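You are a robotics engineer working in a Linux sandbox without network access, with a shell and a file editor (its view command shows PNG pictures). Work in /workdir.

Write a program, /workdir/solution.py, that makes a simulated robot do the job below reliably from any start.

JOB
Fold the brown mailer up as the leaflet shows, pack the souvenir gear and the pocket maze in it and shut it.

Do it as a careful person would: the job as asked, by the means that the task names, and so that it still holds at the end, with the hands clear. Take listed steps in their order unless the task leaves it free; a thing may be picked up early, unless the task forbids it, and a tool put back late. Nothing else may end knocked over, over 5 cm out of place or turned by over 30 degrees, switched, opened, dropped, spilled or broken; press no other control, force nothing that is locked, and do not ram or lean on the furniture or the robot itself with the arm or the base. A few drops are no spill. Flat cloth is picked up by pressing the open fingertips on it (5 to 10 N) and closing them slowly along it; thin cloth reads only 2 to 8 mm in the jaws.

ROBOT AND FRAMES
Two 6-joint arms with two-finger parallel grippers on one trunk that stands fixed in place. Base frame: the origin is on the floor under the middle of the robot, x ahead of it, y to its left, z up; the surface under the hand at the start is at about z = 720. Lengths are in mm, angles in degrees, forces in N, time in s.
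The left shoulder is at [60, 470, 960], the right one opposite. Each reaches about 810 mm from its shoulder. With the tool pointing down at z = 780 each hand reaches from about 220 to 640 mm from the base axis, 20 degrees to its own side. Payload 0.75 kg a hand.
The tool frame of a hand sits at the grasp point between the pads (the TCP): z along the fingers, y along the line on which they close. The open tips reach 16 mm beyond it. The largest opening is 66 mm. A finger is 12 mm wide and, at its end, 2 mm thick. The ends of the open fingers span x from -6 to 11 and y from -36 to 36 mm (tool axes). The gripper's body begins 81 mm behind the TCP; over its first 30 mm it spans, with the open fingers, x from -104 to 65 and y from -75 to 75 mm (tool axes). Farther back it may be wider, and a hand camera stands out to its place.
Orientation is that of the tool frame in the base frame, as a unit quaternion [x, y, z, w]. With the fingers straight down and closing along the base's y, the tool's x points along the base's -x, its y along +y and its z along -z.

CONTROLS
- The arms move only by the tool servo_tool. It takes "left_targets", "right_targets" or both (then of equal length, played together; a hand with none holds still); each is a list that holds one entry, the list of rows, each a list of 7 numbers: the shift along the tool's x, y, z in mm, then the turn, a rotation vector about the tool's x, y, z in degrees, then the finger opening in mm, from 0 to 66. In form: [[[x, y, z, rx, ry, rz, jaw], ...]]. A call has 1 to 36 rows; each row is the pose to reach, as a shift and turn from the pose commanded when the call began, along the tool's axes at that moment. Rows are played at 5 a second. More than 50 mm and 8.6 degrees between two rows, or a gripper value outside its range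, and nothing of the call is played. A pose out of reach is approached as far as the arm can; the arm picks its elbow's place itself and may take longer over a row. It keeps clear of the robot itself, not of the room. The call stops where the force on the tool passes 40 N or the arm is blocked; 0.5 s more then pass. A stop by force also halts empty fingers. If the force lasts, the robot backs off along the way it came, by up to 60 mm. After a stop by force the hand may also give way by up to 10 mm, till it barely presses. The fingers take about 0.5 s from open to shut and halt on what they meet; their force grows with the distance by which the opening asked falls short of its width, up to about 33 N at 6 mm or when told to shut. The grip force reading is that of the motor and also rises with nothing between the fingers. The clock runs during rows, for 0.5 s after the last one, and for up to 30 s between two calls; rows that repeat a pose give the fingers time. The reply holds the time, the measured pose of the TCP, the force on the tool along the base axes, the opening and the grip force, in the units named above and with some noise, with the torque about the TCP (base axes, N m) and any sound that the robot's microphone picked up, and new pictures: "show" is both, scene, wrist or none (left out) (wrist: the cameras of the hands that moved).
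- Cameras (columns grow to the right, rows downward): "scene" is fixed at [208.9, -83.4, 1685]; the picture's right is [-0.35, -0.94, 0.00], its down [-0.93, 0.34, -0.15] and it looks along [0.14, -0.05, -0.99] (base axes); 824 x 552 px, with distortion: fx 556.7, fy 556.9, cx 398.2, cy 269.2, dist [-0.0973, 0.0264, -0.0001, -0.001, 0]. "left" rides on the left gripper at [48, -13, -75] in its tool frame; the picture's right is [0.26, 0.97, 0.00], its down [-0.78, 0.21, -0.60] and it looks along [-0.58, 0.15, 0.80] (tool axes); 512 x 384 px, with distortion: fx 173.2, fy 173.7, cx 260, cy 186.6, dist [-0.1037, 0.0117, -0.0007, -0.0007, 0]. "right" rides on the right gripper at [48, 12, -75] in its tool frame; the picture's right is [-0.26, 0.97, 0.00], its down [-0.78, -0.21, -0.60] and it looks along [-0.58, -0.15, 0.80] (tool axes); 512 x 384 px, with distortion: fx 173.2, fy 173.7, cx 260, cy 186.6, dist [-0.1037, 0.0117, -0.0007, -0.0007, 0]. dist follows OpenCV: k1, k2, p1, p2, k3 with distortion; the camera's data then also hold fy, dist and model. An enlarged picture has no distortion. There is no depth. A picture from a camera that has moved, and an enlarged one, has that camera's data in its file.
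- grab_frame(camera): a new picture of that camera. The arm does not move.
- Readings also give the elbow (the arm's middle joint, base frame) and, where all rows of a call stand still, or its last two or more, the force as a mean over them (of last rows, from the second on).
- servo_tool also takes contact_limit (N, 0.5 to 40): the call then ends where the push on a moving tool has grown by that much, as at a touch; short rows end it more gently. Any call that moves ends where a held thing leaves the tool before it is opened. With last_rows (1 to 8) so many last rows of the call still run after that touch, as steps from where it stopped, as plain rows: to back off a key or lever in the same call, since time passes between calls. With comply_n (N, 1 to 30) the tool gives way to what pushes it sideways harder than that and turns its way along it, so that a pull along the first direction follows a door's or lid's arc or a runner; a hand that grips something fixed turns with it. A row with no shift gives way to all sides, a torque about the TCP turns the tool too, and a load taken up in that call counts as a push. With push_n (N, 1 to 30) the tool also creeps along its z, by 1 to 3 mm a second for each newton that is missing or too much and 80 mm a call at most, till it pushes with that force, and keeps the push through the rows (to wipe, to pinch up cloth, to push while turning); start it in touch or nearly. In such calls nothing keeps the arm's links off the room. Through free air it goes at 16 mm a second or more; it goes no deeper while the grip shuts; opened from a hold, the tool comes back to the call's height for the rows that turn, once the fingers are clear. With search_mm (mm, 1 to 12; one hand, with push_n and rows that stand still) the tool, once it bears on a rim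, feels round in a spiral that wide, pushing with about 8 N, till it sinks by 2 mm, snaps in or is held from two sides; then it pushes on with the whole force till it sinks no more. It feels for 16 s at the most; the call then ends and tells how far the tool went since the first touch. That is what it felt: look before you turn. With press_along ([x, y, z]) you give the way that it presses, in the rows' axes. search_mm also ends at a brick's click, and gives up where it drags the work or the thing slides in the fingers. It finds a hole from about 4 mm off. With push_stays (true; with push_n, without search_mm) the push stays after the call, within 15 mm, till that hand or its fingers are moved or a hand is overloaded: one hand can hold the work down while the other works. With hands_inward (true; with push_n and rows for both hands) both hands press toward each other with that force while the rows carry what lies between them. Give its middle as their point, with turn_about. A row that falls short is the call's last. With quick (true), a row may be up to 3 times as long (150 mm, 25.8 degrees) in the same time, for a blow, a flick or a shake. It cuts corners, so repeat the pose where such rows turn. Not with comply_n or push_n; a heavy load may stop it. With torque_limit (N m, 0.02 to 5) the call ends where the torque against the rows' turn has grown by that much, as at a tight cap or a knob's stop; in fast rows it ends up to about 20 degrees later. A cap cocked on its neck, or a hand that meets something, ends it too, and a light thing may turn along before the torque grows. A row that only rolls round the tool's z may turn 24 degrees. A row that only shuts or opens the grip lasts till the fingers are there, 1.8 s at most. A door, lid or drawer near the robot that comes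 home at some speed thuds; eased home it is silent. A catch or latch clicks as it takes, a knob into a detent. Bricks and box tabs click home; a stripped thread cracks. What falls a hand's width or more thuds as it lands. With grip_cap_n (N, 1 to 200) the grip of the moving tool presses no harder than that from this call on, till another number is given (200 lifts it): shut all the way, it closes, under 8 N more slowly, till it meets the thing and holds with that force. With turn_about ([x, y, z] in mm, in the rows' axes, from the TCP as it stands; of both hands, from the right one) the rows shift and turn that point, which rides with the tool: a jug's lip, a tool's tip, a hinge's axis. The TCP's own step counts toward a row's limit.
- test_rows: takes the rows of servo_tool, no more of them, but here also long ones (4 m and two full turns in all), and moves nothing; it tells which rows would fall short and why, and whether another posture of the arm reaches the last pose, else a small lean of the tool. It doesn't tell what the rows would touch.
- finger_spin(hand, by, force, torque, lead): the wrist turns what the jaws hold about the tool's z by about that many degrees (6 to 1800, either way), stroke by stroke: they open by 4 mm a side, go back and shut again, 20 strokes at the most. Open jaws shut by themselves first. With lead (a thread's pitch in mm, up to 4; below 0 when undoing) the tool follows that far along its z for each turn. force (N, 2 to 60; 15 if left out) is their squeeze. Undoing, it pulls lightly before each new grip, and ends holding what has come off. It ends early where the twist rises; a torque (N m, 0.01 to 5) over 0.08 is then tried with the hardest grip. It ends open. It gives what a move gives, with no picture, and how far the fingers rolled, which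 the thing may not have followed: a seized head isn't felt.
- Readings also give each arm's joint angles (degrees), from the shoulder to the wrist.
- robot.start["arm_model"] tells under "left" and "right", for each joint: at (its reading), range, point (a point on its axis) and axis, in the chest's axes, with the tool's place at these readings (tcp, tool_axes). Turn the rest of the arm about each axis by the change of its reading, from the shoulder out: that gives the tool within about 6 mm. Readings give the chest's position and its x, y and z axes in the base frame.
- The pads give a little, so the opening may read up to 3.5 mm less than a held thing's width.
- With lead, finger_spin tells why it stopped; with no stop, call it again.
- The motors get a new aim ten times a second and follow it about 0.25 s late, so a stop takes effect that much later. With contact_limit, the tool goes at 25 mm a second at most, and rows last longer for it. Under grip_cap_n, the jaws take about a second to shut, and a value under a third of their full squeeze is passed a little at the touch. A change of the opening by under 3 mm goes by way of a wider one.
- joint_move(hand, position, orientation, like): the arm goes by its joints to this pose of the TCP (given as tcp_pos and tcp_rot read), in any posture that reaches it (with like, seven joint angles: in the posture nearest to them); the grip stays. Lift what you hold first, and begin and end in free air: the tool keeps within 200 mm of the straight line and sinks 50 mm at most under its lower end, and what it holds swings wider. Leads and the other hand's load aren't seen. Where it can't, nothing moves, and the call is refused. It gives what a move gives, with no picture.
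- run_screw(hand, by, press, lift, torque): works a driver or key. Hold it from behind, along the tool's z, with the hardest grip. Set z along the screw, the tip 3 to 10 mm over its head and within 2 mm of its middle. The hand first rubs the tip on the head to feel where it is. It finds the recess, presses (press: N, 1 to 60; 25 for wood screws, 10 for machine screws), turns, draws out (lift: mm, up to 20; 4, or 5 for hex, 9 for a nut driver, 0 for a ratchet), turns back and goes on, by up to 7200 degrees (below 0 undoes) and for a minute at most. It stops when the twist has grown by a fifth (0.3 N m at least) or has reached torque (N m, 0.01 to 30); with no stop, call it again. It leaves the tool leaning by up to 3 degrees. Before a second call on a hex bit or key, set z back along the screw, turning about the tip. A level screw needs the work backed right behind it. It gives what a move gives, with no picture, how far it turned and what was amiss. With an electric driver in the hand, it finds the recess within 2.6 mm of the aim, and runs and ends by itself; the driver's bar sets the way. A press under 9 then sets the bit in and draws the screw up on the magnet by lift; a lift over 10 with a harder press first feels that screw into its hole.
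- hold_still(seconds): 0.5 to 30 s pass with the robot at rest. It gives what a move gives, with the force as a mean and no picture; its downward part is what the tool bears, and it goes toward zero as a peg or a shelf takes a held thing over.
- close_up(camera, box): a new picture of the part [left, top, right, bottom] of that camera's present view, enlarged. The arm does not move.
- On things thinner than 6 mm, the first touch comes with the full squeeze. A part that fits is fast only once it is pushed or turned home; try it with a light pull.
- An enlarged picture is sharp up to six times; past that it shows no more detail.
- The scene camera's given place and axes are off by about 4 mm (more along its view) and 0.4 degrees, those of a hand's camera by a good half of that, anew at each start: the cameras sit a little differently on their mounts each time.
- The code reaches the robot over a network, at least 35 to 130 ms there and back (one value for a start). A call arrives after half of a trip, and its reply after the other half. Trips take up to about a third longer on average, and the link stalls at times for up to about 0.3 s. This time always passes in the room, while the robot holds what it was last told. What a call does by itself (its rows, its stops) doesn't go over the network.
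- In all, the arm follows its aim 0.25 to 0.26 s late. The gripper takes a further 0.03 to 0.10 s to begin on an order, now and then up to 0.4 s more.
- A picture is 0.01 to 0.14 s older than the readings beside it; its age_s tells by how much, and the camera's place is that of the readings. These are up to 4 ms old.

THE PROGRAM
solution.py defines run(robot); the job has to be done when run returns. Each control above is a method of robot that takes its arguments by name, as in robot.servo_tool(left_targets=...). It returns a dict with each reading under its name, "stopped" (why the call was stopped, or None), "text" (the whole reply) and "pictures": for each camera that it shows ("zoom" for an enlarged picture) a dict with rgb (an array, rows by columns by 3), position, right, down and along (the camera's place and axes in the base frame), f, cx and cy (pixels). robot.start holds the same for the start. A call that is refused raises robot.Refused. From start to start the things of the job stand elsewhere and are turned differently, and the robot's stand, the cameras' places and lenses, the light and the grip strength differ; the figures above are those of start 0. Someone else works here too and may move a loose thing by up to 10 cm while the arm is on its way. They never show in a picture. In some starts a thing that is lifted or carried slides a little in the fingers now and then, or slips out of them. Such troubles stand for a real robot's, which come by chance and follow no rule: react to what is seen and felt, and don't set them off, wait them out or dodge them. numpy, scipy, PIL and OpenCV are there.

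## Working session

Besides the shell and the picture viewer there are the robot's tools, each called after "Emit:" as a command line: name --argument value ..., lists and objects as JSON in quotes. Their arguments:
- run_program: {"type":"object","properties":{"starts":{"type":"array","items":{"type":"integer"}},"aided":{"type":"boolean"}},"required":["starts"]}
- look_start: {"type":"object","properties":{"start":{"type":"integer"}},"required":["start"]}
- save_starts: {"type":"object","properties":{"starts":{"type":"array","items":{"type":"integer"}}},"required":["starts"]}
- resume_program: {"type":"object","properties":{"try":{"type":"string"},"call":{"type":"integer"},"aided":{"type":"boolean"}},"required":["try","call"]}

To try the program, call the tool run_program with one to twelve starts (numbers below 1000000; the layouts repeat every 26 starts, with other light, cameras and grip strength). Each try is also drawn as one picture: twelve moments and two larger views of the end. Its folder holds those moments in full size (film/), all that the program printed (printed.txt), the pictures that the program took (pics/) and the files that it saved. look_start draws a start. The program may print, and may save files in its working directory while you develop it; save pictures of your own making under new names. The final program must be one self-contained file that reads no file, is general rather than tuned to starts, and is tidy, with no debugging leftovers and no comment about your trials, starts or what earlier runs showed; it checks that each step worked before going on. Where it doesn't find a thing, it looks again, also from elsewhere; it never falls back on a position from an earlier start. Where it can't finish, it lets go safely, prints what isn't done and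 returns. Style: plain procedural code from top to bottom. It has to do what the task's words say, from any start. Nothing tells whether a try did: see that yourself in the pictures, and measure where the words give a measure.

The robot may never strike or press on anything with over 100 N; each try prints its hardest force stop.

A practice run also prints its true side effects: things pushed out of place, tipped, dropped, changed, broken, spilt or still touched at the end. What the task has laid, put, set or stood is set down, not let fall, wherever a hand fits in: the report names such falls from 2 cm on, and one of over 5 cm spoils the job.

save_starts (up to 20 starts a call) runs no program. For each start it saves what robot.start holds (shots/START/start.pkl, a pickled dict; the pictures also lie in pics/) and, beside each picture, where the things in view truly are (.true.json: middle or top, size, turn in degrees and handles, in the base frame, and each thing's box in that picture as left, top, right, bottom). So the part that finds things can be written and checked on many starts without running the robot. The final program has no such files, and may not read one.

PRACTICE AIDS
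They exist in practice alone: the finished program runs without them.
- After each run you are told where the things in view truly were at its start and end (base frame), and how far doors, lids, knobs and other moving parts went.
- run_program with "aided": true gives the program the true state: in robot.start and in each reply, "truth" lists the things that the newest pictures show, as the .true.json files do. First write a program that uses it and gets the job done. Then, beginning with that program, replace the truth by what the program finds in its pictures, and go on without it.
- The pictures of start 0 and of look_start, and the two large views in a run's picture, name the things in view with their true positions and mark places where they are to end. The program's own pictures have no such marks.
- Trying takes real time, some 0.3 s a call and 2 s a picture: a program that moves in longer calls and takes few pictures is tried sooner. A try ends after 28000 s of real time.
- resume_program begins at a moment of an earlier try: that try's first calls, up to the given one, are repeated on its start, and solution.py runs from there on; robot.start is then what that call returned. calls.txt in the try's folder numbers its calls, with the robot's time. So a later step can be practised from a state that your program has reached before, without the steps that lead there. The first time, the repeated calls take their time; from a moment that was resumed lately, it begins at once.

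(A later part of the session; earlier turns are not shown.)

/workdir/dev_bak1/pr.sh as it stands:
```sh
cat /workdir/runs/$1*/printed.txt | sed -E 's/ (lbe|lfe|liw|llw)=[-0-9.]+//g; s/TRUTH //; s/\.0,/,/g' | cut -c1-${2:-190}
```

```bash
cd /workdir; cat dev/box.py
```

```text
# ---------------------------------------------------------------- the side walls

CLOSED = (89.5, 83, 96, 89.5, 89.5)
HALF_OPEN = (51, 50, 50, 82, 82)


def pinch(h):
    """Has this hand hold the front wall upright and bear down on it."""
    def pinching(angle):
        return at(h, on("front", angle, [48, -90.4, CARD / 2]), rx(min(90 - angle, 12)) @ lean(20, 0, -90))

    for _ in range(3):
        if S["holder"] == (h, "front"):
            return
        release()
        rest(OTHER[h])
        survey(h, {"front": 4, "back": 4})
        T = pinching(fold("front"))
        swing(h, lifted(T, 70), jaw=44)
        move(h, T, step=15)
        learn(h)
        grip(h, 0)
        st(h, "pinched")  #D
        S["holder"] = (h, "front")
        if 1.2 < width(h) < 8:
            bear(h, 12)
            move(h, pinching(90), step=3)
            S["folds"]["front"] = 90
            return
        release()
    raise Failed("the front wall could not be held")


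def raise_side(h):
    """Forks under the side flap and swings the outer wall up against the ears."""
    def fork(angle, r):
        return at(h, [88.3 + r * cos(angle), 0, 4.0 + r * sin(angle)], lean(57), (2.5, -33, 16))

    pinch(OTHER[h])
    survey(h, {"back": 4, f"{h} inner": 3})
    swing(h, lifted(fork(0, 140), 60), jaw=66)
    move(h, lifted(fork(0, 140), 8), step=15)
    settle(h)
    move(h, [fork(0, 136), fork(0, 106)], step=6)
    play({h: [fork(a, 102) for a in np.arange(2, 46, 3)] + [fork(a, 100) for a in np.arange(48, 101, 4)]})
    st(h, "top"); err(h)  #D
    call("hold_still", seconds=3)
    play({h: [fork(a, 100) for a in np.arange(96, 50, -6)]})
    move(h, lifted(S["aim"][h], 30, 40))


def straddling(h, u, w, tilt=15.0, spin=180.0, fore=8.0, v=-23.0):
    """The pose of the open hand with the inner fingertip at this place and the other one outside it."""
    return at(h, [u, v, w], lean(tilt, fore, spin), (2.5, -33, 16))


def on_side(top, inner, reach):
    """The place on the inner wall's face, this far from its crease, with the outer wall upright."""
    return apply(placed("right inner", {"right outer": 90, "right top": top, "right inner": inner}), [154.1 + reach, 0, 0])[::2]


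def roll_side(h):
    """Pushes the raised flap upright, rolls it over the ears and leads its end down into the box."""
    swing(h, lifted(straddling(h, 190, 42, spin=202, fore=0), 50), jaw=66)
    move(h, [straddling(h, u, w, spin=spin, fore=fore)
             for u, w, spin, fore in ((190, 42, 202, 0), (160, 55, 200, 2), (123, 74, 196, 5), (92, 79, 192, 8))], step=8)
    for tops, down, inward in ((range(-10, 26, 5), 3, 6), (range(30, 61, 5), 6, 4), (range(65, 91, 5), 8, 2)):
        lean_on(h, down, inward)
        play({h: [straddling(h, *on_side(top, 32, 13), spin=190) for top in tops]})
    truth("swept", (h,)); err(h)  #D
    call("hold_still", seconds=2)
    lean_on(h, 4)
    play({h: [straddling(h, *on_side(90, 36 + 22 * f, 13 + 39 * f), 15 - 12 * f, 190 - 10 * f, 8, -23 + 7 * f)
              for f in np.linspace(0, 1, 14)]})
    lean_on(h, 0)


def reroll_side(h):
    """Pushes a wall that has sprung half open upright with the outer finger, and leads its end down with the inner one."""
    def pushing(angle):
        return at(h, on("right outer", angle, [141, -10, -1]), lean(17, 8, 180), (2.5, 33, 16))

    def leading(slope):
        u, w, tilt = 83 - 42 * cos(slope), 62 - 42 * sin(slope), np.interp(slope, [25, 65], [17, 8])
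        jaw = (90.5 - u) / cos(tilt)
        return at(h, [u, -16, w], lean(tilt, 8, 180), (2.5, -jaw / 2, 16)), jaw

    first = fold(f"{h} outer") - 13
    swing(h, lifted(pushing(first), 0, 80), jaw=66)
    move(h, pushing(first), step=10)
    play({h: [pushing(a) for a in np.r_[first:90:4, 90]]})
    truth("upright", (h,)); err(h)  #D
    poses, jaws = zip(*(leading(slope) for slope in range(-10, 66, 5)))
    play({h: poses}, {h: jaws})
    truth("led", (h,)); err(h)  #D


def clamping(h, tilt):
    return at(h, [86, -16, 11], lean(tilt, 8, 180))


def side_folds(h, angles):
    return {f"{h} {part}": angle for part, angle in zip(("outer", "top", "inner", "front ear", "back ear"), angles)}


def rock(h, newtons):
    """Rocks the clamped wall, which works its tabs down, unless they have clicked in."""
    if S["clicks"] < 2:
        grip(h, 0, newtons)
        truth("squeezed", (h,)); err(h)  #D
        lean_on(h, 0.37 * newtons)
        move(h, [clamping(h, 2 + newtons / 4), clamping(h, -7)] * 2, rest=1)
        truth("rocked", (h,)); err(h)  #D


def seat_tabs(h):
    """Squeezes the rolled wall low down so that the tabs slide to their slots, and rocks it ever harder till they click in."""
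    move(h, clamping(h, 0), step=8)
    grip(h, 0, 7)
    grip(h, 0, 16)
    if width(h) > 24:
        grip(h, min(66, width(h) + 6))
        raise Failed(f"the {h} wall is not rolled over")
    S["folds"].update(side_folds(h, CLOSED))
    rock(h, 16)
    # Till one side is shut the back wall leans back, and its ear can prop the wall's top up.
    propped = S["clicks"] < 2 and fold(f"{OTHER[h]} top") < 70
    if propped:
        move(h, clamping(h, 0))
        release()
        push_back(OTHER[h], 90)
    for newtons in (16, 24, 33):
        rock(h, newtons)
    if propped:
        move(h, clamping(h, 0))
        leave_back(OTHER[h], 90)
    lean_on(h, 0)
    move(h, clamping(h, -2))
    grip(h, 44)
    move(h, [lifted(clamping(h, 10), 10), lifted(clamping(h, 18), 85)])


def side_closed(h):
    """Looks whether a side wall that has been rolled over stays so or has sprung half open."""
    if fold(f"{h} top") > 25:
        view = survey(h, {"back": 4}, [side_folds(h, CLOSED), side_folds(h, HALF_OPEN)])
        note_unfolded(view, f"{h} outer", (35,))
        if fold(f"{h} outer") < 70:
            S["folds"].update(side_folds(h, HALF_OPEN))
    return fold(f"{h} top") > 70


def close_side(h):
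    pinch(OTHER[h])
    survey(h, {"back": 4, f"{h} outer": 1 if fold(f"{h} top") > 70 else 5})
    if fold(f"{h} top") < 25:
        S["clicks"] = 0
    if fold(f"{h} top") > 70:
        swing(h, lifted(clamping(h, 18), 85), jaw=44)
        move(h, lifted(clamping(h, 10), 10), step=15)
    else:
        if fold(f"{OTHER[h]} top") < 70:
            if S["stress"]: push_back(h, 84); leave_back(h, 84); return_early = roll_side(h); seat_tabs(h); side_closed(h); press(h, at(h, [84, -25, 63], lean(15, 8, 225)), 22); truth("pressed", (h,)); unpress(h); return  #T
            push_back(h, 92)
            call("hold_still", seconds=3)
            leave_back(h, 92)
        (reroll_side if fold(f"{h} top") > 25 else roll_side)(h)
    seat_tabs(h)
    if side_closed(h):
        press(h, at(h, [84, -25, 63], lean(15, 8, 225)), 22)
        truth("pressed", (h,))  #D
        unpress(h)


# ---------------------------------------------------------------- packing

PACK_PLACE = pose([338, 40, TABLE], rz(-90))
BEDS = ((-34, 10, 12, 8), (33, -4, -7, -3))


def slide_box():
    """Moves the box by its front wall to where it is packed and shut."""
    pinch("right")
    rest("left")
    bear("right", 4)
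    play({"right": [box @ inv(S["box"]) @ S["aim"]["right"] for box in glide(PACK_PLACE)[1:]]})
    S["box"] = PACK_PLACE
    release()


def packed(name):
    return (np.abs(apply(inv(S["box"]), [*S["items"][name], TABLE])[:2]) < [70, 42]).all()


def look_inside(h, name):
    """Notes the thing's place if the hand's camera shows it on the box's floor."""
    view = snapshot(h)
    floor = apply(S["box"], block((-78, 78), (-50, 50), (14, 14), step=2))
    hit = sample(view[name].astype(np.float32), project(view, view["C"], floor[None]))[0] > 0.5
    print("inside", name, hit.sum(), apply(inv(S["box"]), floor[hit].mean(0)) if hit.any() else "")  #D
    if hit.sum() > 120:
        S["items"][name] = floor[hit].mean(0)[:2]
    return hit.sum() > 120


def pack(name):
    """Fetches a thing from the outer parking place, round the wing, and sets it down on the box's floor."""
    h, pitch = "right", 15
    carry(name, PARKING[1])
    if not pick(h, name, S["box"][:3, :3] @ lean(0, pitch, 180)):
        return
    taken = [apply(inv(S["box"]), [*S["items"][other], TABLE])[0] for other in ITEMS if packed(other)]
    u, v, out, yaw = BEDS[bool(taken and taken[0] < 0)]
    T = at(h, [u, v, CARD + 8 + 4 * sin(pitch) + 26 * abs(sin(out))], rz(yaw) @ lean(out, pitch, 180))
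    way = [at(h, [*place, 82], lean(0, pitch, 180)) for place in ((188, 140), (188, 30), (150, v))]
    move(h, [*way, lifted(T, 72)], step=25)
    if holds(h):
        move(h, lifted(T, 26), step=15)
        learn(h)
        move(h, T, step=5, rest=1)
    st(h, "down"); err(h)  #D
    if holds(h):
        grip(h, width(h) + 8)
    move(h, lifted(S["aim"][h], max(0, TABLE + 135 - S["aim"][h][2, 3]), 20), step=15)
    grip(h, 66)
    look_inside(h, name)


def lies_inside(name):
    """Looks whether a thing lies in the box, and if not, where it is."""
    survey("right", {"back": 3})
    if not packed(name) and not look_inside("right", name):
        find_item(name)
    return packed(name)


# ---------------------------------------------------------------- the lid

SPRUNG = [{"back": 91, "lid": 54, "tuck": 54}, {"back": 91, "lid": 22, "tuck": 69}]


def on_wall(h):
    """The pose with both open fingertips on the outer edge of a side wall, farther back on it if the box is near the robot."""
    T = at(h, [87.5, -5, 63], lean(40, 4, 90))
    return pose(S["box"][:3, 1] * np.clip(22 - off_platform(h, T, 46), 0, 28)) @ T


def shove_back():
    """Slides a box that has given way back to its place, with a hand on each side wall."""
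    for h in HANDS:
        press(h, on_wall(h), 12, 46, 2)
    for h in HANDS:
        S["load"][h] = (S["load"][h][0] + 4 * unit(PACK_PLACE[:3, 3] - S["box"][:3, 3]), TIP)
    play({h: [box @ inv(S["box"]) @ S["aim"][h] for box in glide(PACK_PLACE)[1:]] for h in HANDS})
    truth("shoved"); [err(h) for h in HANDS]  #D
    for h in HANDS:
        bear(h, 0)
    for h in HANDS:
        unpress(h)
    S["box"] = PACK_PLACE


def hold_wall(h):
    """Has this hand lean on the outer edge of its side wall with both open fingertips."""
    if S["holder"] != (h, "side"):
        release()
        survey(h, {"back": 3})
        distance, angle = gap(S["box"], PACK_PLACE)
        if distance > 25 or angle > 12:
            shove_back()
            survey(h, {"back": 3})
        press(h, on_wall(h), 22, 46, 2)
        S["holder"] = (h, "side")


def on_lid(part, angle):
    return placed(part, {**S["folds"], part: angle})


def lead_tuck(far, last, reach, tilt, jaw):
    """Takes the tuck flap by its side and leads the back wall, the lid and the flap to the far angles, then to the last.

    True if the fingers had the flap at the far angles.
    """
    def keys(first, second):
        steps = np.linspace(first, second, int(np.abs(np.subtract(first, second)).max() / 5) + 2)
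        frames = [placed("tuck", dict(zip(parts, angles))) for angles in steps]
        return [at(h, apply(F, [52, 213 + reach, CARD / 2]), F[:3, :3] @ rx(-90) @ lean(tilt, 0, 90)) for F in frames]

    h, parts = "right", ("back", "lid", "tuck")
    way = keys([fold(part) for part in parts], far)
    swing(h, lifted(way[0], 0, 90), jaw=jaw)
    move(h, lifted(way[0], 0, 40))
    learn(h)
    move(h, way[0], step=15)
    grip(h, 0)
    play({h: way})
    truth("turned", (h,)); err(h)  #D
    call("hold_still", seconds=3)
    held = 1.2 < width(h) < 8 and gap(tool(h), way[-1])[0] < 8
    play({h: keys(far, last)})
    grip(h, 24)
    move(h, lifted(S["aim"][h], 0, 100))
    return held


def fold_tuck():
    hold_wall("left")
    survey("right", {"back": 3})
    if lead_tuck((fold("back"), 0, 125), (fold("back"), 0, 71), 28, 75, 50):
        S["folds"]["tuck"] = 69


def open_lid():
    """Bends a lid that has sprung up back to upright, for a new attempt."""
    hold_wall("left")
    survey("right", {"back": 3, "lid": 8, "tuck": 8}, SPRUNG)
    lead_tuck((83, -20, 70), (83, 0.2 * fold("lid"), 62), 41, 84 + fold("lid") / 6, 24)


def lid_open():
    survey("right", {"back": 4, "lid": 8, "tuck": 8}, [{"back": 84, "lid": 8, "tuck": 62}, {}])
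    return fold("lid") < 20


def turn_wing(h):
    """Takes a wing from above and turns it as far as the tuck flap allows."""
    def key(angle):
        F = on_lid("right wing", angle)
        return at(h, apply(F, [112, 176, CARD / 2]), F[:3, :3] @ axes([-sin(30), -cos(30), 0], [0, 0, 1]))

    first = fold(f"{h} wing")
    swing(h, lifted(key(first), 0, 70), jaw=44)
    move(h, key(first), step=15)
    learn(h)
    grip(h, 0)
    play({h: [key(a) for a in np.r_[first:72:4, 72]]}, rest=5)
    st(h, "turned"); err(h)  #D
    play({h: [key(a) for a in range(66, 41, -6)]})
    grip(h, 20)
    move(h, lifted(S["aim"][h], 0, 70))
    S["folds"][f"{h} wing"] = 36


def squeeze_wing(h):
    """Leads a wing round with the front finger and squeezes it toward the lid, far enough for it to spring back to square."""
    def fork(angle, jaw):
        F = on_lid("lid", fold("lid"))
        place = apply(F, [77 + 37 * cos(angle), 170, CARD / 2 + 37 * sin(angle) + 6 * max(cos(angle), 0)])
        return at(h, place, F[:3, :3] @ rx(-90) @ lean(68, 0, -90), (2.5, jaw / 2, 16))

    swing(h, lifted(fork(5, 52), 0, 80), jaw=52)
    move(h, fork(5, 52), step=20)
    learn(h)
    play({h: [fork(a, 52) for a in range(12, 101, 4)]})
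    angles, jaws = (104, 108, 112, 118, 126, 134, 142, 149, 157), (48, 44, 40, 37, 33.5, 30, 26.5, 23, 18.5)
    play({h: [fork(a, jaw) for a, jaw in zip(angles, jaws)]}, {h: jaws}, rest=2)
    truth("squeezed", (h,)); err(h)  #D
    call("hold_still", seconds=5)
    play({h: [fork(a, jaw) for a, jaw in zip(angles[::-1], jaws[::-1])]}, {h: jaws[::-1]})
    move(h, [fork(80, 48), lifted(fork(80, 48), 0, 80)], step=10)


def fold_wing(h):
    name = f"{h} wing"
    hold_wall(OTHER[h])
    survey(h, {"back": 3})
    if fold(name) < 30:
        turn_wing(h)
    squeeze_wing(h)
    S["folds"][name] = 90


def wing_square(h):
    view = survey(h, {"back": 3}, posts=(((85, -80, 170), lean(5, 25, -90)), *POSTS))
    note_unfolded(view, f"{h} wing", (10, 36, 55))
    return fold(f"{h} wing") > 70


def on_shutting(part, slope, tuck, r):
    """The place on the outside of the lid or the tuck flap, this far from its crease, with the lid sloping up by this angle."""
    return apply(placed(part, {"back": 91, "lid": 89 - slope, "tuck": tuck}), [15, PANELS[part][2] + r, 0])


def astride(h, slope, r, tuck=None, reach=35):
    """The pose with the rear fingertip on the lid, and the opening; with an angle for the tuck flap, the front one is on that."""
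    rear = on_shutting("lid", slope, 0, r)
    span = np.array([0, -66.0, 0]) if tuck is None else on_shutting("tuck", slope, tuck, reach) - rear
    jaw = np.linalg.norm(span)
    return at(h, rear, rx(np.degrees(np.arctan2(-span[2], -span[1]))) @ lean(8, 0, -90), (6, -jaw / 2, 16)), jaw


def lead_lid(h, stations):
    """Moves astride the lid through these stations. False if something holds the hand back."""
    poses, jaws = zip(*(astride(h, *station) for station in stations))
    play({h: poses}, {h: jaws}, rest=1)
    truth(f"lid {stations[-1]}", (h,)); err(h)  #D
    return gap(tool(h), poses[-1])[0] < 9


def lower_lid(h, last):
    """Brings the lid down to this slope, at which the wings are between the side walls. False if it is held back."""
    hold_wall(OTHER[h])
    survey(h, {"back": 3})
    first = max(180 - fold("back") - fold("lid"), last)
    swing(h, lifted(astride(h, first + 12, 86)[0], 60), jaw=66)
    move(h, astride(h, first + 12, 86)[0], step=15)
    learn(h)
    return lead_lid(h, [(slope, 86) for slope in np.r_[first + 6:last + 1:-2.5, last]])


def leave_lid(h):
    """Lets the lid spring back under the fingertip and lifts the hand off."""
    lean_on(h, 0)
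    lead_lid(h, [(slope, 86) for slope in range(46, 67, 5)])
    move(h, lifted(S["aim"][h], 50))


def crease_lid():
    """Bends the lid forward once, which takes the most force and shows whether the wings go in."""
    if not lower_lid("left", 37):
        S["folds"].update({f"{h} wing": 60 for h in HANDS})
    leave_lid("left")


def tuck_in(high):
    """Bends the tuck flap in with the lid at this slope, and lowers the lid so that the flap goes in behind the front wall."""
    h = "left"
    bend = [(high, 82), (high, 78), (high, 74), (high, 68, 62), *((high, 65, tuck) for tuck in (70, 79, 88, 96, 104, 111, 118))]
    enter = [*((slope, 65, 118) for slope in range(high - 2, 35, -2)), (34, 65, 118, 34), (32, 65, 118, 32), (30, 65, 118, 31),
             (28, 65, 118, 30), (25, 65, 116, 28), (22, 65, 113, 26), (19, 65, 109, 23), (16, 65, 105, 19), (13, 65, 100, 15)]
    lower = [(12, 65, 85, 14), (12, 65, 60, 14), *((slope, 67) for slope in range(11, -3, -2))]
    if not lower_lid(h, high + 1):
        leave_lid(h)
        return
    for newtons, stations in ((2, bend), (6, enter), (6, lower)):
        lean_on(h, newtons)
        if not lead_lid(h, stations):
            break
    call("hold_still", seconds=5)
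    bear(h, 0)
    move(h, lifted(S["aim"][h], TABLE + 200 - S["aim"][h][2, 3]), jaw=66, step=12)


def press_lid():
    press("left", at("left", [15, -25, 59], lean(8, 0, -90)), 12)
    call("hold_still", seconds=5)
    truth("lid pressed"); err("left")  #D
    unpress("left")


def lid_angle():
    """Looks from the side how far the lid is down, with no hand on the box."""
    release()
    rest("right")
    view = survey("left", {"lid": 4}, [{"back": 91, "lid": lid, "tuck": 88} for lid in (90, 75)] + SPRUNG)
    if fold("lid") > 66:
        note_unfolded(view, "lid", (25, 54))
    return fold("lid")
```

```bash
cd /workdir; cat dev/head.py dev/fold.py dev/main.py; ls runs | tail -30
```

```text
"""Folds the brown mailer, packs the souvenir gear and the pocket maze in it and shuts it.

The arms are first calibrated on the flat blank with the hand cameras. Every fold is then made from a model of the
blank that is fitted to a fresh picture, and is checked in another picture before the next one begins.
"""


# ---------------------------------------------------------------- folding

FLAT_PLACE = pose([299, 110, TABLE], rz(-90))
WORK_PLACE = pose([372, 30, TABLE], rz(-90))


def fold(name):
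    return S["folds"].get(name, 0.0)


def on(name, angle, point):
    """Where a point of a panel on the mailer's right half lies with its crease at this angle."""
    return apply(placed(name, {name: angle}), point)


def lies_at(h, goal):
    """Looks whether the mailer lies at this pose."""
    rest(OTHER[h])
    survey(h, {"back": 4} if fold("back") > 20 else {})
    distance, angle = gap(S["box"], goal)
    return distance < 10 and angle < 3.5


def stands(h, name, angle, least, others=()):
    """Looks whether a crease has come to about this angle, and lies beyond the least."""
    survey(h, {name: 11, **dict(others)}, [{name: angle}, {}])
    return fold(name) > least


def lay_out():
    park(glide(FLAT_PLACE))
    rest("right")
    survey("left")
    rest("left")
    riding = {name: apply(inv(S["box"]), [*place, TABLE]) for name, place in S["items"].items()
              if room_beside(place, [S["box"]]) < 0}
    drag(FLAT_PLACE, ((125, 30), (125, -25), (55, 160), (60, -20)), 0)
    S["items"].update({name: apply(S["box"], place)[:2] for name, place in riding.items()})


def pry_wing():
    rest("right")
    pry("left", (69, 173), (1, 0), 58, 34)


def lift_back():
    """Forks under the raised wing and swings the back wall up, with the lid on it."""
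    def fork(angle, u, r, tilt, under):
        return at("left", on("back", angle, [u, 52.4 + r, -under]), rx(angle / 2) @ lean(tilt), (2.5, -33, 16))

    swing("left", lifted(fork(0, 150, 118, 57, -5), 90), jaw=66)
    hover("left", lambda: fork(0, 150, 118, 57, -30), 66)
    T = at("right", [68, -31, CARD], lean(46, 2))
    press("right", pose([max(0, 13 - off_platform("right", T, 0)), 0, 0]) @ T, 24)
    move("left", fork(0, 145, 118, 57, -15))
    settle("left")
    move("left", [fork(0, 136, 118, 57, -3.5), fork(0, 100, 118, 57, -3.5), fork(6, 92, 115, 60, -2), fork(12, 82, 112, 62, 1),
                  fork(20, 72, 110, 66, 1)], step=6)
    move("left", [fork(a, 72, 110, np.interp(a, [20, 45], [66, 83]), 0) for a in np.r_[24:109:4, 104:55:-6]])
    move("left", lifted(S["aim"]["left"], 0, 100))
    unpress("right")
    rest("right")


def centre():
    drag(WORK_PLACE, ((130, -10),), 30)


def pry_side(h):
    rest(OTHER[h])
    pry(h, (149, 0), (1, 0), 61.6, 35)


def pry_front():
    rest("right")
    pry("left", (50, -49.5), (0, -1), 62, 34)


def hold(h):
    press(h, at(h, [138, -5, CARD], lean(42)), 22)


def raise_front():
    """Leads the front wall's edge round with a pad, far enough for it to spring back to upright."""
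    def pad(angle, inset=0.0):
        deep = np.interp(angle, [80, 100], [0, 9])
        R = rx(np.interp(angle, [70, 130], [8, 0])) @ lean(0, 0, -90)
        return at("left", on("front", angle, [50, -111.8 + deep + inset, 0]), R, (2.5, 33, 7 + deep))

    def beside():
        return pose(S["box"][:3, 1] * -7) @ pad(fold("front"))

    press("right", at("right", [66, 25, CARD], lean(42)), 24)
    swing("left", lifted(beside(), 60), jaw=66)
    hover("left", lambda: lifted(beside(), 25), 66, {"front": 3})
    first = fold("front")
    move("left", beside(), step=15)
    settle("left")
    move("left", pad(first, 5 * (first < 50)), step=3)
    st("left", "touch"); err("left")  #D
    play({"left": [pad(a, np.interp(a, [20, 50, 80], [6, 6, 0]) * (first < 50)) for a in np.arange(first + 2, 84, 3)]
          + [pad(a) for a in range(86, 151, 4)]})
    st("left", "top")  #D
    call("hold_still", seconds=6)
    play({"left": [pad(a) for a in range(146, 75, -5)]})
    move("left", lifted(S["aim"]["left"], 50))
    unpress("right")
    rest("right")


def behind_lid(h, angle, u=66, off=3):
    """The pose with the fingertips behind the lid when the back wall is at this angle; past upright they are on the wall itself."""
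    yaw, tilt, spin = (np.interp(angle, [40, 70, 100, 148], v) for v in ([6, 16, 20, 0], [66, 60, 55, 45], [-30, 10, 45, 45]))
    return at(h, on("back", angle, [u, np.interp(angle, [95, 135], [155, 103]), -off]), rz(yaw) @ lean(tilt, 0, spin))


def push_back(h, last):
    """Leads the lid, and with it the back wall, forward to this angle."""
    first = fold("back")
    swing(h, lifted(behind_lid(h, first, 165, 16), 60), jaw=0)
    move(h, [behind_lid(h, first, 160, 16), behind_lid(h, first, 66, 16)], step=14)
    play({h: [behind_lid(h, a) for a in np.r_[first:last:3, last]]})


def leave_back(h, first):
    """Lets the back wall spring back gently from this angle."""
    truth("top", ("scene", h)); err(h)  #D
    lean_on(h, 0)
    play({h: [behind_lid(h, a) for a in np.arange(first - 4, 70, -4)]})
    move(h, behind_lid(h, 75, 165, 20))


def raise_back():
    """Takes the back wall far enough over for it to spring back to upright."""
    hold("right")
    push_back("left", 153)
    bear("left", 11)
    call("hold_still", seconds=25)
    leave_back("left", 153)
    unpress("right")
    rest("right")
    S["folds"]["front"] -= 6


def fold_ear(h, end):
    """Leads an ear round with the fingertips, low down so that its wall stays up."""
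    name, sign = f"{h} {end} ear", 1 if end == "back" else -1

    def tip(angle, off=0.0):
        F = placed(f"right {end} ear", {end: fold(end), f"right {end} ear": angle})
        place = apply(F, [125, sign * 66, -off - 2 - 4 * abs(F[1, 2])])
        if end == "front":
            return at(h, place, rz(np.interp(angle, [90, 140], [0, 8])) @ lean(45, 0, np.interp(angle, [90, 120], [0, 30])))
        return at(h, place, rz(np.interp(angle, [0, 60], [-5, -16])) @ lean(45, 0, np.interp(angle, [60, 110], [-35, 0])))

    first = fold(name)
    swing(h, lifted(tip(first, 14), 0, 90), jaw=0)
    move(h, tip(first, 14), step=15)
    learn(h)
    play({h: [tip(a) for a in np.arange(first - 8, 143, 4.5)]})
    st(h, "top")  #D
    call("hold_still", seconds=5)
    play({h: [tip(a) for a in range(136, 74, -7)]})
    move(h, lifted(S["aim"][h], 10, 70))
    S["folds"][name] = 82


def fold_ears(h):
    survey(h, {"front": 3, "back": 3})
    hold(OTHER[h])
    for end in ("front", "back"):
        if fold(f"{h} {end} ear") < 70:
            fold_ear(h, end)
    unpress(OTHER[h])


def ears_in(h):
    view, names = survey(h, {"front": 4, "back": 4}), (f"{h} front ear", f"{h} back ear")
    for name in names:
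        note_unfolded(view, name, (0, 30))
    return min(fold(name) for name in names) > 70


# ---------------------------------------------------------------- the job

def fold_walls():
    step(lay_out, lambda: lies_at("left", FLAT_PLACE), "the blank could not be laid out", 7)
    step(lambda: park([S["box"]]), lambda: all(parked(name) for name in ITEMS), "the gear and the maze could not be set aside")
    mark("laid out")  #D
    step(pry_wing, lambda: stands("left", "left wing", 14, 8), "the wing could not be lifted")
    step(lift_back, lambda: stands("left", "back", 50, 30, {"left wing": 3}), "the back wall could not be lifted")
    step(centre, lambda: lies_at("left", WORK_PLACE), "the mailer could not be moved")
    mark("centred")  #D
    for h in HANDS[::-1]:
        step(lambda: pry_side(h), lambda: stands(h, f"{h} inner", 13, 7), f"the {h} side could not be lifted")
    step(pry_front, lambda: stands("left", "front", 13, 8), "the front wall could not be lifted")
    mark("pried")  #D
    step(raise_front, lambda: stands("left", "front", 83, 72, {"back": 3}), "the front wall does not stand")
    step(raise_back, lambda: stands("left", "back", 86, 70, {"front": 8}), "the back wall does not stand")
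    mark("walls")  #D
    for h in HANDS:
        step(lambda: fold_ears(h), lambda: ears_in(h), f"the {h} ears are not folded")
    mark("ears")  #D
    for h in HANDS:
        step(lambda: raise_side(h), lambda: stands(h, f"{h} outer", 42, 25, {"back": 4}), f"the {h} outer wall could not be raised")
    mark("raised")  #D
    for h in HANDS[::-1]:
        step(lambda: close_side(h), lambda: side_closed(h) and S["clicks"] >= 2, f"the {h} wall's tabs are not in their slots")
        mark("closed")  #D
        if S["stress"] or S["short"]: raise Failed("test end")  #T


def pack_things():
    step(slide_box, lambda: lies_at("right", PACK_PLACE), "the box could not be moved")
    for name in sorted(ITEMS, key=lambda name: np.linalg.norm(S["items"][name] - PARKING[1])):
        step(lambda: pack(name), lambda: lies_inside(name), f"the {name} is not in the box", 6)
    mark("packed")  #D


def shut():
    step(fold_tuck, lambda: fold("tuck") > 50 or stands("right", "tuck", 69, 50, {"back": 3}), "the tuck flap is not folded")
    for again in range(3):
        if again:
            step(open_lid, lid_open, "the lid could not be opened for a new attempt")
        for h in HANDS[::-1]:
            if fold(f"{h} wing") < 70:
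                step(lambda: fold_wing(h), lambda: wing_square(h), f"the {h} wing is not folded")
        mark("wings")  #D
        step(crease_lid, lambda: stands("left", "lid", 27, 8, {"back": 5}), "the lid could not be bent")
        mark("creased")  #D
        if fold("left wing") > 70:
            attempt(lambda: tuck_in(44 + 2 * again))
            if lid_angle() > 66:
                step(press_lid, lambda: lid_angle() >= 81, "the lid does not stay down")
                return
    raise Failed("the lid does not stay shut")


def run(robot):
    begin(robot)
    c = [t for t in robot.start["truth"] if t["name"] == "brown mailer"]; c = np.array(c[0]["centre"][:2]) if c else np.zeros(2)  #T
    d = np.linalg.norm(c - [(388, 223), (325, -11), (299, 157)], axis=1); S["stress"] = d.min() > 4; S["short"] = d[2] > 4; print("stress", S["stress"], c)  #T
    steps = [("fold the mailer", fold_walls), ("pack the gear and the maze", pack_things), ("shut the mailer", shut)]
    try:
        get_bearings()
        for name in ITEMS:
            find_item(name)
        while steps:
            steps[0][1]()
            steps.pop(0)
        print("Done.")
    except (Failed, robot.Refused) as failure:
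        print(f"Stopped: {failure}. Not done:", "; ".join(what for what, _ in steps))
    clear_hands()
    truth("end", ("scene",)); mark("end")  #D
075_start47
075_start48
075_start50
076_start11
076_start13
076_start20
077_start11
077_start15
077_start16
077_start20
077_start23
077_start25
078_start100
078_start101
078_start102
078_start103
078_start104
078_start105
078_start106
078_start107
078_start108
078_start109
078_start110
078_start111
079_start105
079_start107
079_start108
079_start20
079_start25
079_start35
```

```bash
cd /workdir; ls runs/078_start107; cat runs/078_start107/printed.txt | head -30; head -c 1500 runs/078_start107/calls.txt; grep -n "contact_limit" runs/078_start107/calls.txt | cut -c1-260
```

```text
calls.txt
film.png
printed.txt
solution.py
The step broke off: stopped in row 26 (left hand): the force on the tool passed its limit at 40 N (the readings are from after the stop); the commanded pose is now the measured one
The step broke off: the pocket maze could not be moved
Done.
1 1.5 s joint_move
2 3.5 s joint_move
3 9.3 s servo_tool
4 9.4 s grab_frame
5 13.8 s servo_tool
6 13.8 s grab_frame
7 17.6 s servo_tool
8 17.7 s grab_frame
9 23.2 s servo_tool
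10 23.3 s grab_frame
11 27.6 s servo_tool
12 27.7 s grab_frame
13 31.2 s servo_tool
14 31.2 s grab_frame
15 36.1 s servo_tool
16 40.3 s servo_tool
17 40.4 s grab_frame
18 44.1 s servo_tool
19 44.1 s grab_frame
20 47.2 s servo_tool
21 47.2 s grab_frame
22 52.2 s servo_tool
23 52.2 s grab_frame
24 57.0 s servo_tool
25 57.1 s grab_frame
26 60.5 s servo_tool
27 60.6 s grab_frame
28 65.0 s servo_tool
29 67.3 s servo_tool
30 68.1 s joint_move
31 69.1 s servo_tool
32 69.9 s joint_move
33 70.0 s grab_frame
34 70.3 s grab_frame
35 75.3 s servo_tool
36 75.3 s grab_frame
37 77.1 s servo_tool
38 77.9 s servo_tool
39 78.8 s servo_tool
40 79.7 s servo_tool
41 82.0 s servo_tool
42 83.8 s servo_tool
43 85.2 s servo_tool
44 86.7 s servo_tool
45 88.0 s servo_tool
46 89.8 s servo_tool
47 91.4 s servo_tool
48 91.5 s grab_frame
49 95.3 s servo_tool
50 95.4 s grab_frame
51 97.1 s servo_tool
52 98.1 s servo_tool
53 98.9 s servo_tool
54 99.7 s servo_tool
55 101.8 s servo_tool
56 103.6 s servo_tool
57 105.0 s servo_tool
58 107.3 s servo_tool
59 108.7 s servo_tool
60 110.3 s servo_tool
61 111.9 s servo_tool
62 112.0 s grab_frame
63 115.3 s servo_tool
64 116.1 s joint_move
65 119.7 s servo_tool
66 119.8 s grab_frame
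67 123.5 s servo_tool
68 124.2 s joint_move
69 125.8 s servo_tool
70 127.0 s servo_tool
71 128.2 s servo_tool
72 12
```

```bash
cd /workdir; cat dev/dbg.py dev/ed.py dev/pr.sh dev/sm.sh; grep -n "pick\|gripped\|carried\|leg " runs/079_start107/printed.txt | cut -c1-220
```

```text
import pickle, os
np.set_printoptions(precision=1, suppress=True, linewidth=200)
_call = call
_print = print
_out = open('dbg.txt', 'w')
def print(*a, **k):
    _print(*a, **k, file=_out, flush=True)
    if a and isinstance(a[0], str) and a[0].startswith(('Done', 'Stopped', 'The ')): _print(*a, **k)
def call(name, **args):
    r = _call(name, **args); S['n'] = S.get('n', 0) + 1
    if 'truth' in r:
        S.setdefault('true', {}).update({t['name'].replace('brown mailer ', ''): t for t in r['truth']})
        S.setdefault('all', {}).update({t['name'].replace('brown mailer ', ''): dict(t, n=S['n']) for t in r['truth']})
    if r.get('text') and any(k in r['text'] for k in ('click', 'thud', 'short', 'reach', 'heard', 'sound')): print('TEXT', S['n'], [l for l in r['text'].split('\n') if any(k in l for k in ('click', 'thud', 'short', 'reach', 'heard', 'sound'))])
    return r
LOG = []
def log(h):
    import sys, copy
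    f = sys._getframe(2); names = []
    while f and len(names) < 4: names.append(f.f_code.co_name + ':%d' % f.f_lineno); f = f.f_back
    LOG.append(dict(n=S['n'], h=h, C=tool(h) @ S['mount'][h], box=S['box'].copy(), folds=dict(S['folds']), where=names, truth=copy.deepcopy(S.get('all', {})), T={k: tool(k) for k in HANDS}))
def mark(tag):
    pickle.dump(LOG, open('log.pkl', 'wb'))
    tr()
    print('MARK', tag, 'call', S['n'], 't', S['now']['time'])
    pickle.dump({k: v for k, v in S.items() if k not in ('robot', 'reply')}, open(f"state_{S['n']}.pkl", 'wb'))
def restore(robot, run, n):
    import glob
    S.update(pickle.load(open(glob.glob(f'/workdir/runs/{run}*/state_{n}.pkl')[0], 'rb'))); S['robot'] = robot
    S['load'] = {h: (l[0] * np.ones(3), l[1]) for h, l in S['load'].items()}
def err(h, tag='', off=(2.5, 0, 16)):
    M = inv(S['box']); A = M @ tool(h); B = M @ S['aim'][h]; off = np.array(off) * [1, SIDE[h], 1]
    print(tag, h[0], 'tip', apply(A, off), 'err', apply(A, off) - apply(B, off), 'rot', rotvec(A[:3, :3] @ B[:3, :3].T), 'F', M[:3, :3] @ S['now'][h + '_contact_force'], 'w', S['now'][h + '_grip_width'], S['now'][h + '_grip_force'])
def truth(tag='', cams=('scene',)):
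    S['true'] = {}
    for cam in cams: call('grab_frame', camera=cam)
    tr(tag)
def tr(tag=''):
    d = S.get('true', {}); m = d.get('brown mailer', {})
    print(tag, 'TRUTH', m.get('centre'), m.get('yaw'), m.get('tilt'), ' '.join(''.join(w[0] for w in k.split()) + '=%.1f' % v['now'] for k, v in sorted(d.items()) if 'now' in v and abs(v['now']) > 2 and not any(m in k for m in S.get('mute', '#').split(','))))
    S['seen'] = {k: d[k].get('centre') for k in ('souvenir gear', 'pocket maze') if k in d}
    S['true'] = {}
def st(h, tag):
    tr('%s j%.1f g%.1f F%s' % (tag, S['now'][h + '_grip_width'], S['now'][h + '_grip_force'], S['box'][:3, :3].T @ S['now'][h + '_contact_force']))
def dbg_fit(h, box, folds, share, doubt):
    D = inv(S['box']) @ box
    print('  fit', h, ' '.join('%.2f' % x for x in share), box[:2, 3], '%.1f' % np.degrees(np.arctan2(box[1, 0], box[0, 0])), 'moved', D[:2, 3], ' '.join(''.join(w[0] for w in k.split()) + '=%.1f' % folds[k] for k in doubt if k in PANELS))
def sub(f,a,b,n=1):
    s=open(f).read(); assert s.count(a)>=1,(f,a); assert n==0 or s.count(a)==n,(f,a,s.count(a)); open(f,'w').write(s.replace(a,b))
def between(f,a,b,new):
    s=open(f).read(); i=s.index(a); j=s.index(b,i) if b else len(s); open(f,'w').write(s[:i]+new+s[j:])
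cat /workdir/runs/$1/dbg.txt | sed -E 's/ (lbe|lfe|liw|llw)=[-0-9.]+//g; s/TRUTH //; s/\.0,/,/g' | cut -c1-${2:-190}
for d in /workdir/runs/$1_start*; do echo "${d##*/}: $(awk '/^MARK/{printf "%s %d, ", substr($2,1,4), $NF-t; t=$NF}' $d/dbg.txt) $(grep -h '^Done\|^Stopped' $d/dbg.txt | cut -c1-60)"; grep -h "^stopped\|out of reach\|thud" $d/dbg.txt | sed 's/out of reach, approached as far as the arm can//' | cut -c1-130 | sed 's/^/      /'; done
```

```bash
cd /workdir; grep -n "pick\|gripped\|carried\|leg \|stopped" runs/079_start107/dbg.txt | cut -c1-220; awk '$1>=440 && $1<=560' runs/078_start107/calls.txt | awk '{printf "%s:%s:%s ", $1,$2,substr($4,1,3)}'
```

```text
5:leg pocket maze [14.6]
6:pick pocket maze right [ 3.6  3.  -8.8] [517.8 -82. ] [529.5 -79.6] [526.0, -84.0, 728.0]
7:gripped j54.3 g32.9 F[ 1.  -4.4  3. ] TRUTH [299.0, 157.0, 721.0] -68.0 0 
8:carried pocket maze [521.6 -68. ]
9:leg souvenir gear [15.6]
10:pick souvenir gear right [ 0.9  1.  -9.9] [397.3 -99.2] [407.7 -96.8] [404.0, -101.0, 728.0]
11:gripped j53.6 g32.8 F[ 1.7 -4.4  4.6] TRUTH [299.0, 157.0, 721.0] -68.0 0 
12:carried souvenir gear [ 489.4 -129.1]
177:pick souvenir gear right [ 2.6  0.  -9.7] [ 489.4 -129.1] [ 486.9 -130.3] [486.0, -134.0, 728.0]
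178:gripped j52.2 g32.4 F[ 6.2 -8.   4.5] TRUTH [335.0, 37.0, 721.0] -89.0 0 bw=83.7 lfe=89.5 llw=79.4 low=89.6 lwt=82.8 rbe=89.4 riw=96.6 row=89.6 rwt=82.7
185:leg pocket maze [12.8]
187:pick pocket maze right [ 2.1  6.1 -7.7] [521.6 -68. ] [521.4 -65.9] [518.0, -72.0, 728.0]
188:gripped j54.1 g33.3 F[ 4.3 -7.   3.4] TRUTH [335.0, 37.0, 721.0] -89.0 0 bw=83.7 lfe=89.5 llw=79.4 low=89.6 lwt=82.8 rbe=89.4 riw=96.6 row=89.6 rwt=82.7
189:carried pocket maze [ 489.6 -129.8]
190:pick pocket maze right [ 2.6  0.  -9.7] [ 489.6 -129.8] [ 487.1 -133.1] [486.0, -136.0, 728.0]
191:gripped j54.6 g33.3 F[ 4.7 -4.1  2.6] TRUTH [335.0, 37.0, 721.0] -89.0 0 bw=83.7 lfe=89.5 liw=96.5 llw=79.4 low=89.6 lwt=82.8 rbe=89.4 riw=96.6 row=89.6 rwt=82.7
440:891.4:ser 441:891.5:gra 442:897.1:ser 443:897.2:gra 444:903.0:ser 445:903.1:gra 446:905.1:ser 447:906.0:ser 448:906.9:ser 449:907.7:ser 450:910.3:ser 451:911.9:ser 452:913.5:ser 453:916.1:ser 454:916.1:gra 455:917.9:ser 456:919.0:ser 457:920.1:ser 458:920.9:ser 459:922.4:ser 460:924.0:ser 461:925.5:ser 462:928.8:ser 463:928.9:gra 464:930.6:ser 465:931.3:ser 466:932.4:ser 467:933.2:ser 468:935.7:ser 469:937.3:ser 470:938.9:ser 471:941.5:ser 472:941.6:gra 473:943.3:ser 474:944.1:ser 475:945.0:ser 476:946.0:ser 477:947.5:ser 478:949.0:ser 479:950.6:ser 480:952.9:ser 481:953.0:gra 482:954.7:ser 483:955.5:ser 484:956.5:ser 485:957.5:ser 486:958.9:ser 487:960.5:ser 488:962.1:ser 489:964.7:ser 490:964.8:gra 491:966.5:ser 492:967.3:ser 493:968.3:ser 494:969.3:ser 495:971.8:ser 496:973.4:ser 497:975.0:ser 498:977.9:ser 499:978.0:gra 500:979.7:ser 501:980.5:ser 502:981.4:ser 503:982.2:ser 504:984.7:ser 505:986.3:ser 506:987.9:ser 507:990.7:ser 508:990.8:gra 509:992.5:ser 510:993.5:ser 511:994.5:ser 512:995.2:ser 513:996.6:ser 514:998.4:ser 515:999.8:ser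 516:1001.8:ser 517:1003.3:ser 518:1005.0:ser 519:1006.6:ser 520:1006.7:gra 521:1007.8:ser 522:1009.4:ser 523:1010.1:ser 524:1011.7:ser 525:1013.5:ser 526:1016.8:ser 527:1017.6:joi 528:1022.1:ser 529:1022.2:gra 530:1022.6:gra 531:1026.9:ser 532:1027.7:joi 533:1027.8:gra 534:1033.5:ser 535:1033.5:gra 536:1035.3:ser 537:1036.1:ser 538:1037.1:ser 539:1038.0:ser 540:1040.5:ser 541:1042.3:ser 542:1043.7:ser 543:1045.7:ser 544:1047.3:ser 545:1049.1:ser 546:1050.7:ser 547:1050.8:gra 548:1059.0:ser 549:1060.0:ser 550:1060.0:gra 551:1061.8:ser 552:1062.8:ser 553:1063.5:ser 554:1064.5:ser 555:1066.0:ser 556:1067.8:ser 557:1069.2:ser 558:1073.0:ser 559:1074.4:ser 560:1076.4:ser 
```

```bash
cd /workdir; for d in runs/07[0-9]_start*; do [ -f $d/dbg.txt ] && echo "$(basename $d): $(grep '^gripped' $d/dbg.txt | awk '{printf "%s ", $2}')"; done | grep -v ': $' | tail -70
```

```text
070_start0: j53.4 j52.3 
070_start1: j53.9 j52.7 j0.3 j53.7 j54.4 j52.5 j53.8 
070_start10: j53.5 j0.0 j54.1 
070_start12: j52.6 j53.0 j54.2 j52.9 j54.1 
070_start15: j54.3 j52.6 j53.3 j52.6 j53.2 
070_start16: j54.5 j53.8 j52.9 j54.3 j54.1 
070_start25: j53.1 j53.0 j53.6 j53.4 j54.1 
070_start6: j54.3 j53.4 j51.8 j53.8 j51.8 j52.4 
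070_start7: j53.7 j54.0 j53.4 j53.7 j53.5 
070_start9: j53.0 j53.1 j53.9 j53.3 j52.5 
073_start0: j53.4 j52.2 j54.4 j53.6 j53.2 
073_start10: j53.2 j53.9 j54.6 j53.6 j52.7 
073_start11: j54.0 j54.1 j53.4 j53.0 j53.8 
073_start13: j52.8 j53.2 
073_start14: j54.1 j52.1 j53.6 j53.7 j54.5 
073_start17: j54.2 j53.7 j53.8 j54.0 j46.6 j52.9 j53.8 
073_start18: j0.1 j53.1 j52.5 j54.1 j53.6 j53.0 
073_start2: j0.2 j53.0 j52.5 j53.9 j53.8 j53.5 
073_start3: j54.5 j53.6 j52.4 j54.6 j54.3 
073_start4: j54.0 j52.9 j53.9 j53.6 j54.8 
073_start5: j53.3 j53.0 j54.0 j53.0 j52.2 
073_start8: j53.1 j53.0 j52.3 j54.5 j54.2 
074_start11: j0.0 j53.2 j54.1 
074_start13: j53.4 j53.3 j54.2 j53.2 j53.7 
074_start2: j53.0 j52.5 j54.5 j52.0 j53.2 
074_start20: j53.8 j54.0 
075_start11: j54.1 j54.1 j52.9 j54.5 j53.1 
075_start13: j53.0 j53.2 j53.9 j53.1 j53.8 
075_start19: j53.8 j54.4 j53.4 j54.0 j53.7 
075_start2: j53.3 j52.7 j54.2 j54.2 j53.1 
075_start27: j53.8 j53.0 j53.4 j53.8 
075_start32: j54.5 j53.1 j53.2 j54.3 j53.6 j52.3 
075_start33: j53.5 j53.8 j53.3 j52.7 j54.2 
075_start35: j53.1 j53.5 j54.0 j51.9 j53.2 
075_start38: j53.1 j52.8 j54.3 j53.9 j52.7 
075_start47: j54.0 j52.9 j54.1 j53.4 j52.9 j54.0 
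075_start48: j54.3 j53.3 j52.7 j52.8 j53.9 
075_start50: j54.5 j52.7 j54.1 j53.8 j52.9 
076_start11: j53.8 j54.0 
076_start13: j53.3 j52.4 j66.0 j52.7 j53.8 j52.7 j53.7 
076_start20: j53.7 j53.1 
077_start11: j53.7 j54.0 
077_start15: j54.2 j53.3 
077_start16: j54.5 j53.9 
077_start20: j53.8 j52.8 
077_start23: j53.3 j53.0 
077_start25: j53.2 j53.1 
079_start105: j54.0 j52.8 j54.0 
079_start107: j54.3 j53.6 j52.2 j54.1 j54.6 
079_start108: j0.1 j54.2 j52.9 
079_start20: j53.6 j52.8 
079_start25: j53.5 j52.8 
079_start35: j52.9 j53.7 
```

```bash
cd /workdir; grep -n -B4 -A6 "^gripped j66" runs/076_start13/dbg.txt | cut -c1-240; grep -c -i refus runs/*/calls.txt | grep -v ':0' | tail; grep -h -i refus runs/07*/calls.txt | head -5; grep -l "resume refused" runs/07*/dbg.txt
```

```text
193-  fit right 0.95 [337.9  44.1] -90.0 moved [-4.1 -0.1] b=82.7
194-survey TRUTH [343.0, 45.0, 721.0] -90.0 0 bw=83.6 fw=91.1 lfe=89.5 liw=96.3 llw=15.0 low=89.6 lwt=82.9 rbe=89.4 riw=99.9 row=89.6 rwt=79.3
195-detour right [4, 18] 18
196-pick pocket maze right [ 2.6  0.  -9.7] [ 490.3 -129.5] [ 487.5 -130.3] [495.0, -127.0, 728.0]
197:gripped j66.0 g0.2 F[ 7.2 -9.   8.4] TRUTH [343.0, 45.0, 721.0] -90.0 0 bw=83.6 lfe=89.5 llw=15.0 low=89.6 lwt=82.9 rbe=89.4 riw=99.9 row=89.6 rwt=79.3
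198-detour right [4, 16] 16
199-  fit right 0.96 [337.8  43.6] -89.8 moved [ 0.5 -0. ] b=82.4
200-survey TRUTH [343.0, 45.0, 721.0] -90.0 0 bw=83.6 fw=91.1 lfe=89.5 llw=15.0 low=89.6 lwt=82.9 rbe=89.4 riw=99.9 row=89.6 rwt=79.3
201-inside pocket maze 0 
202-found pocket maze [ 495.8 -120.5] None
203-leg pocket maze [14.4]
runs/076_start20/dbg.txt
```

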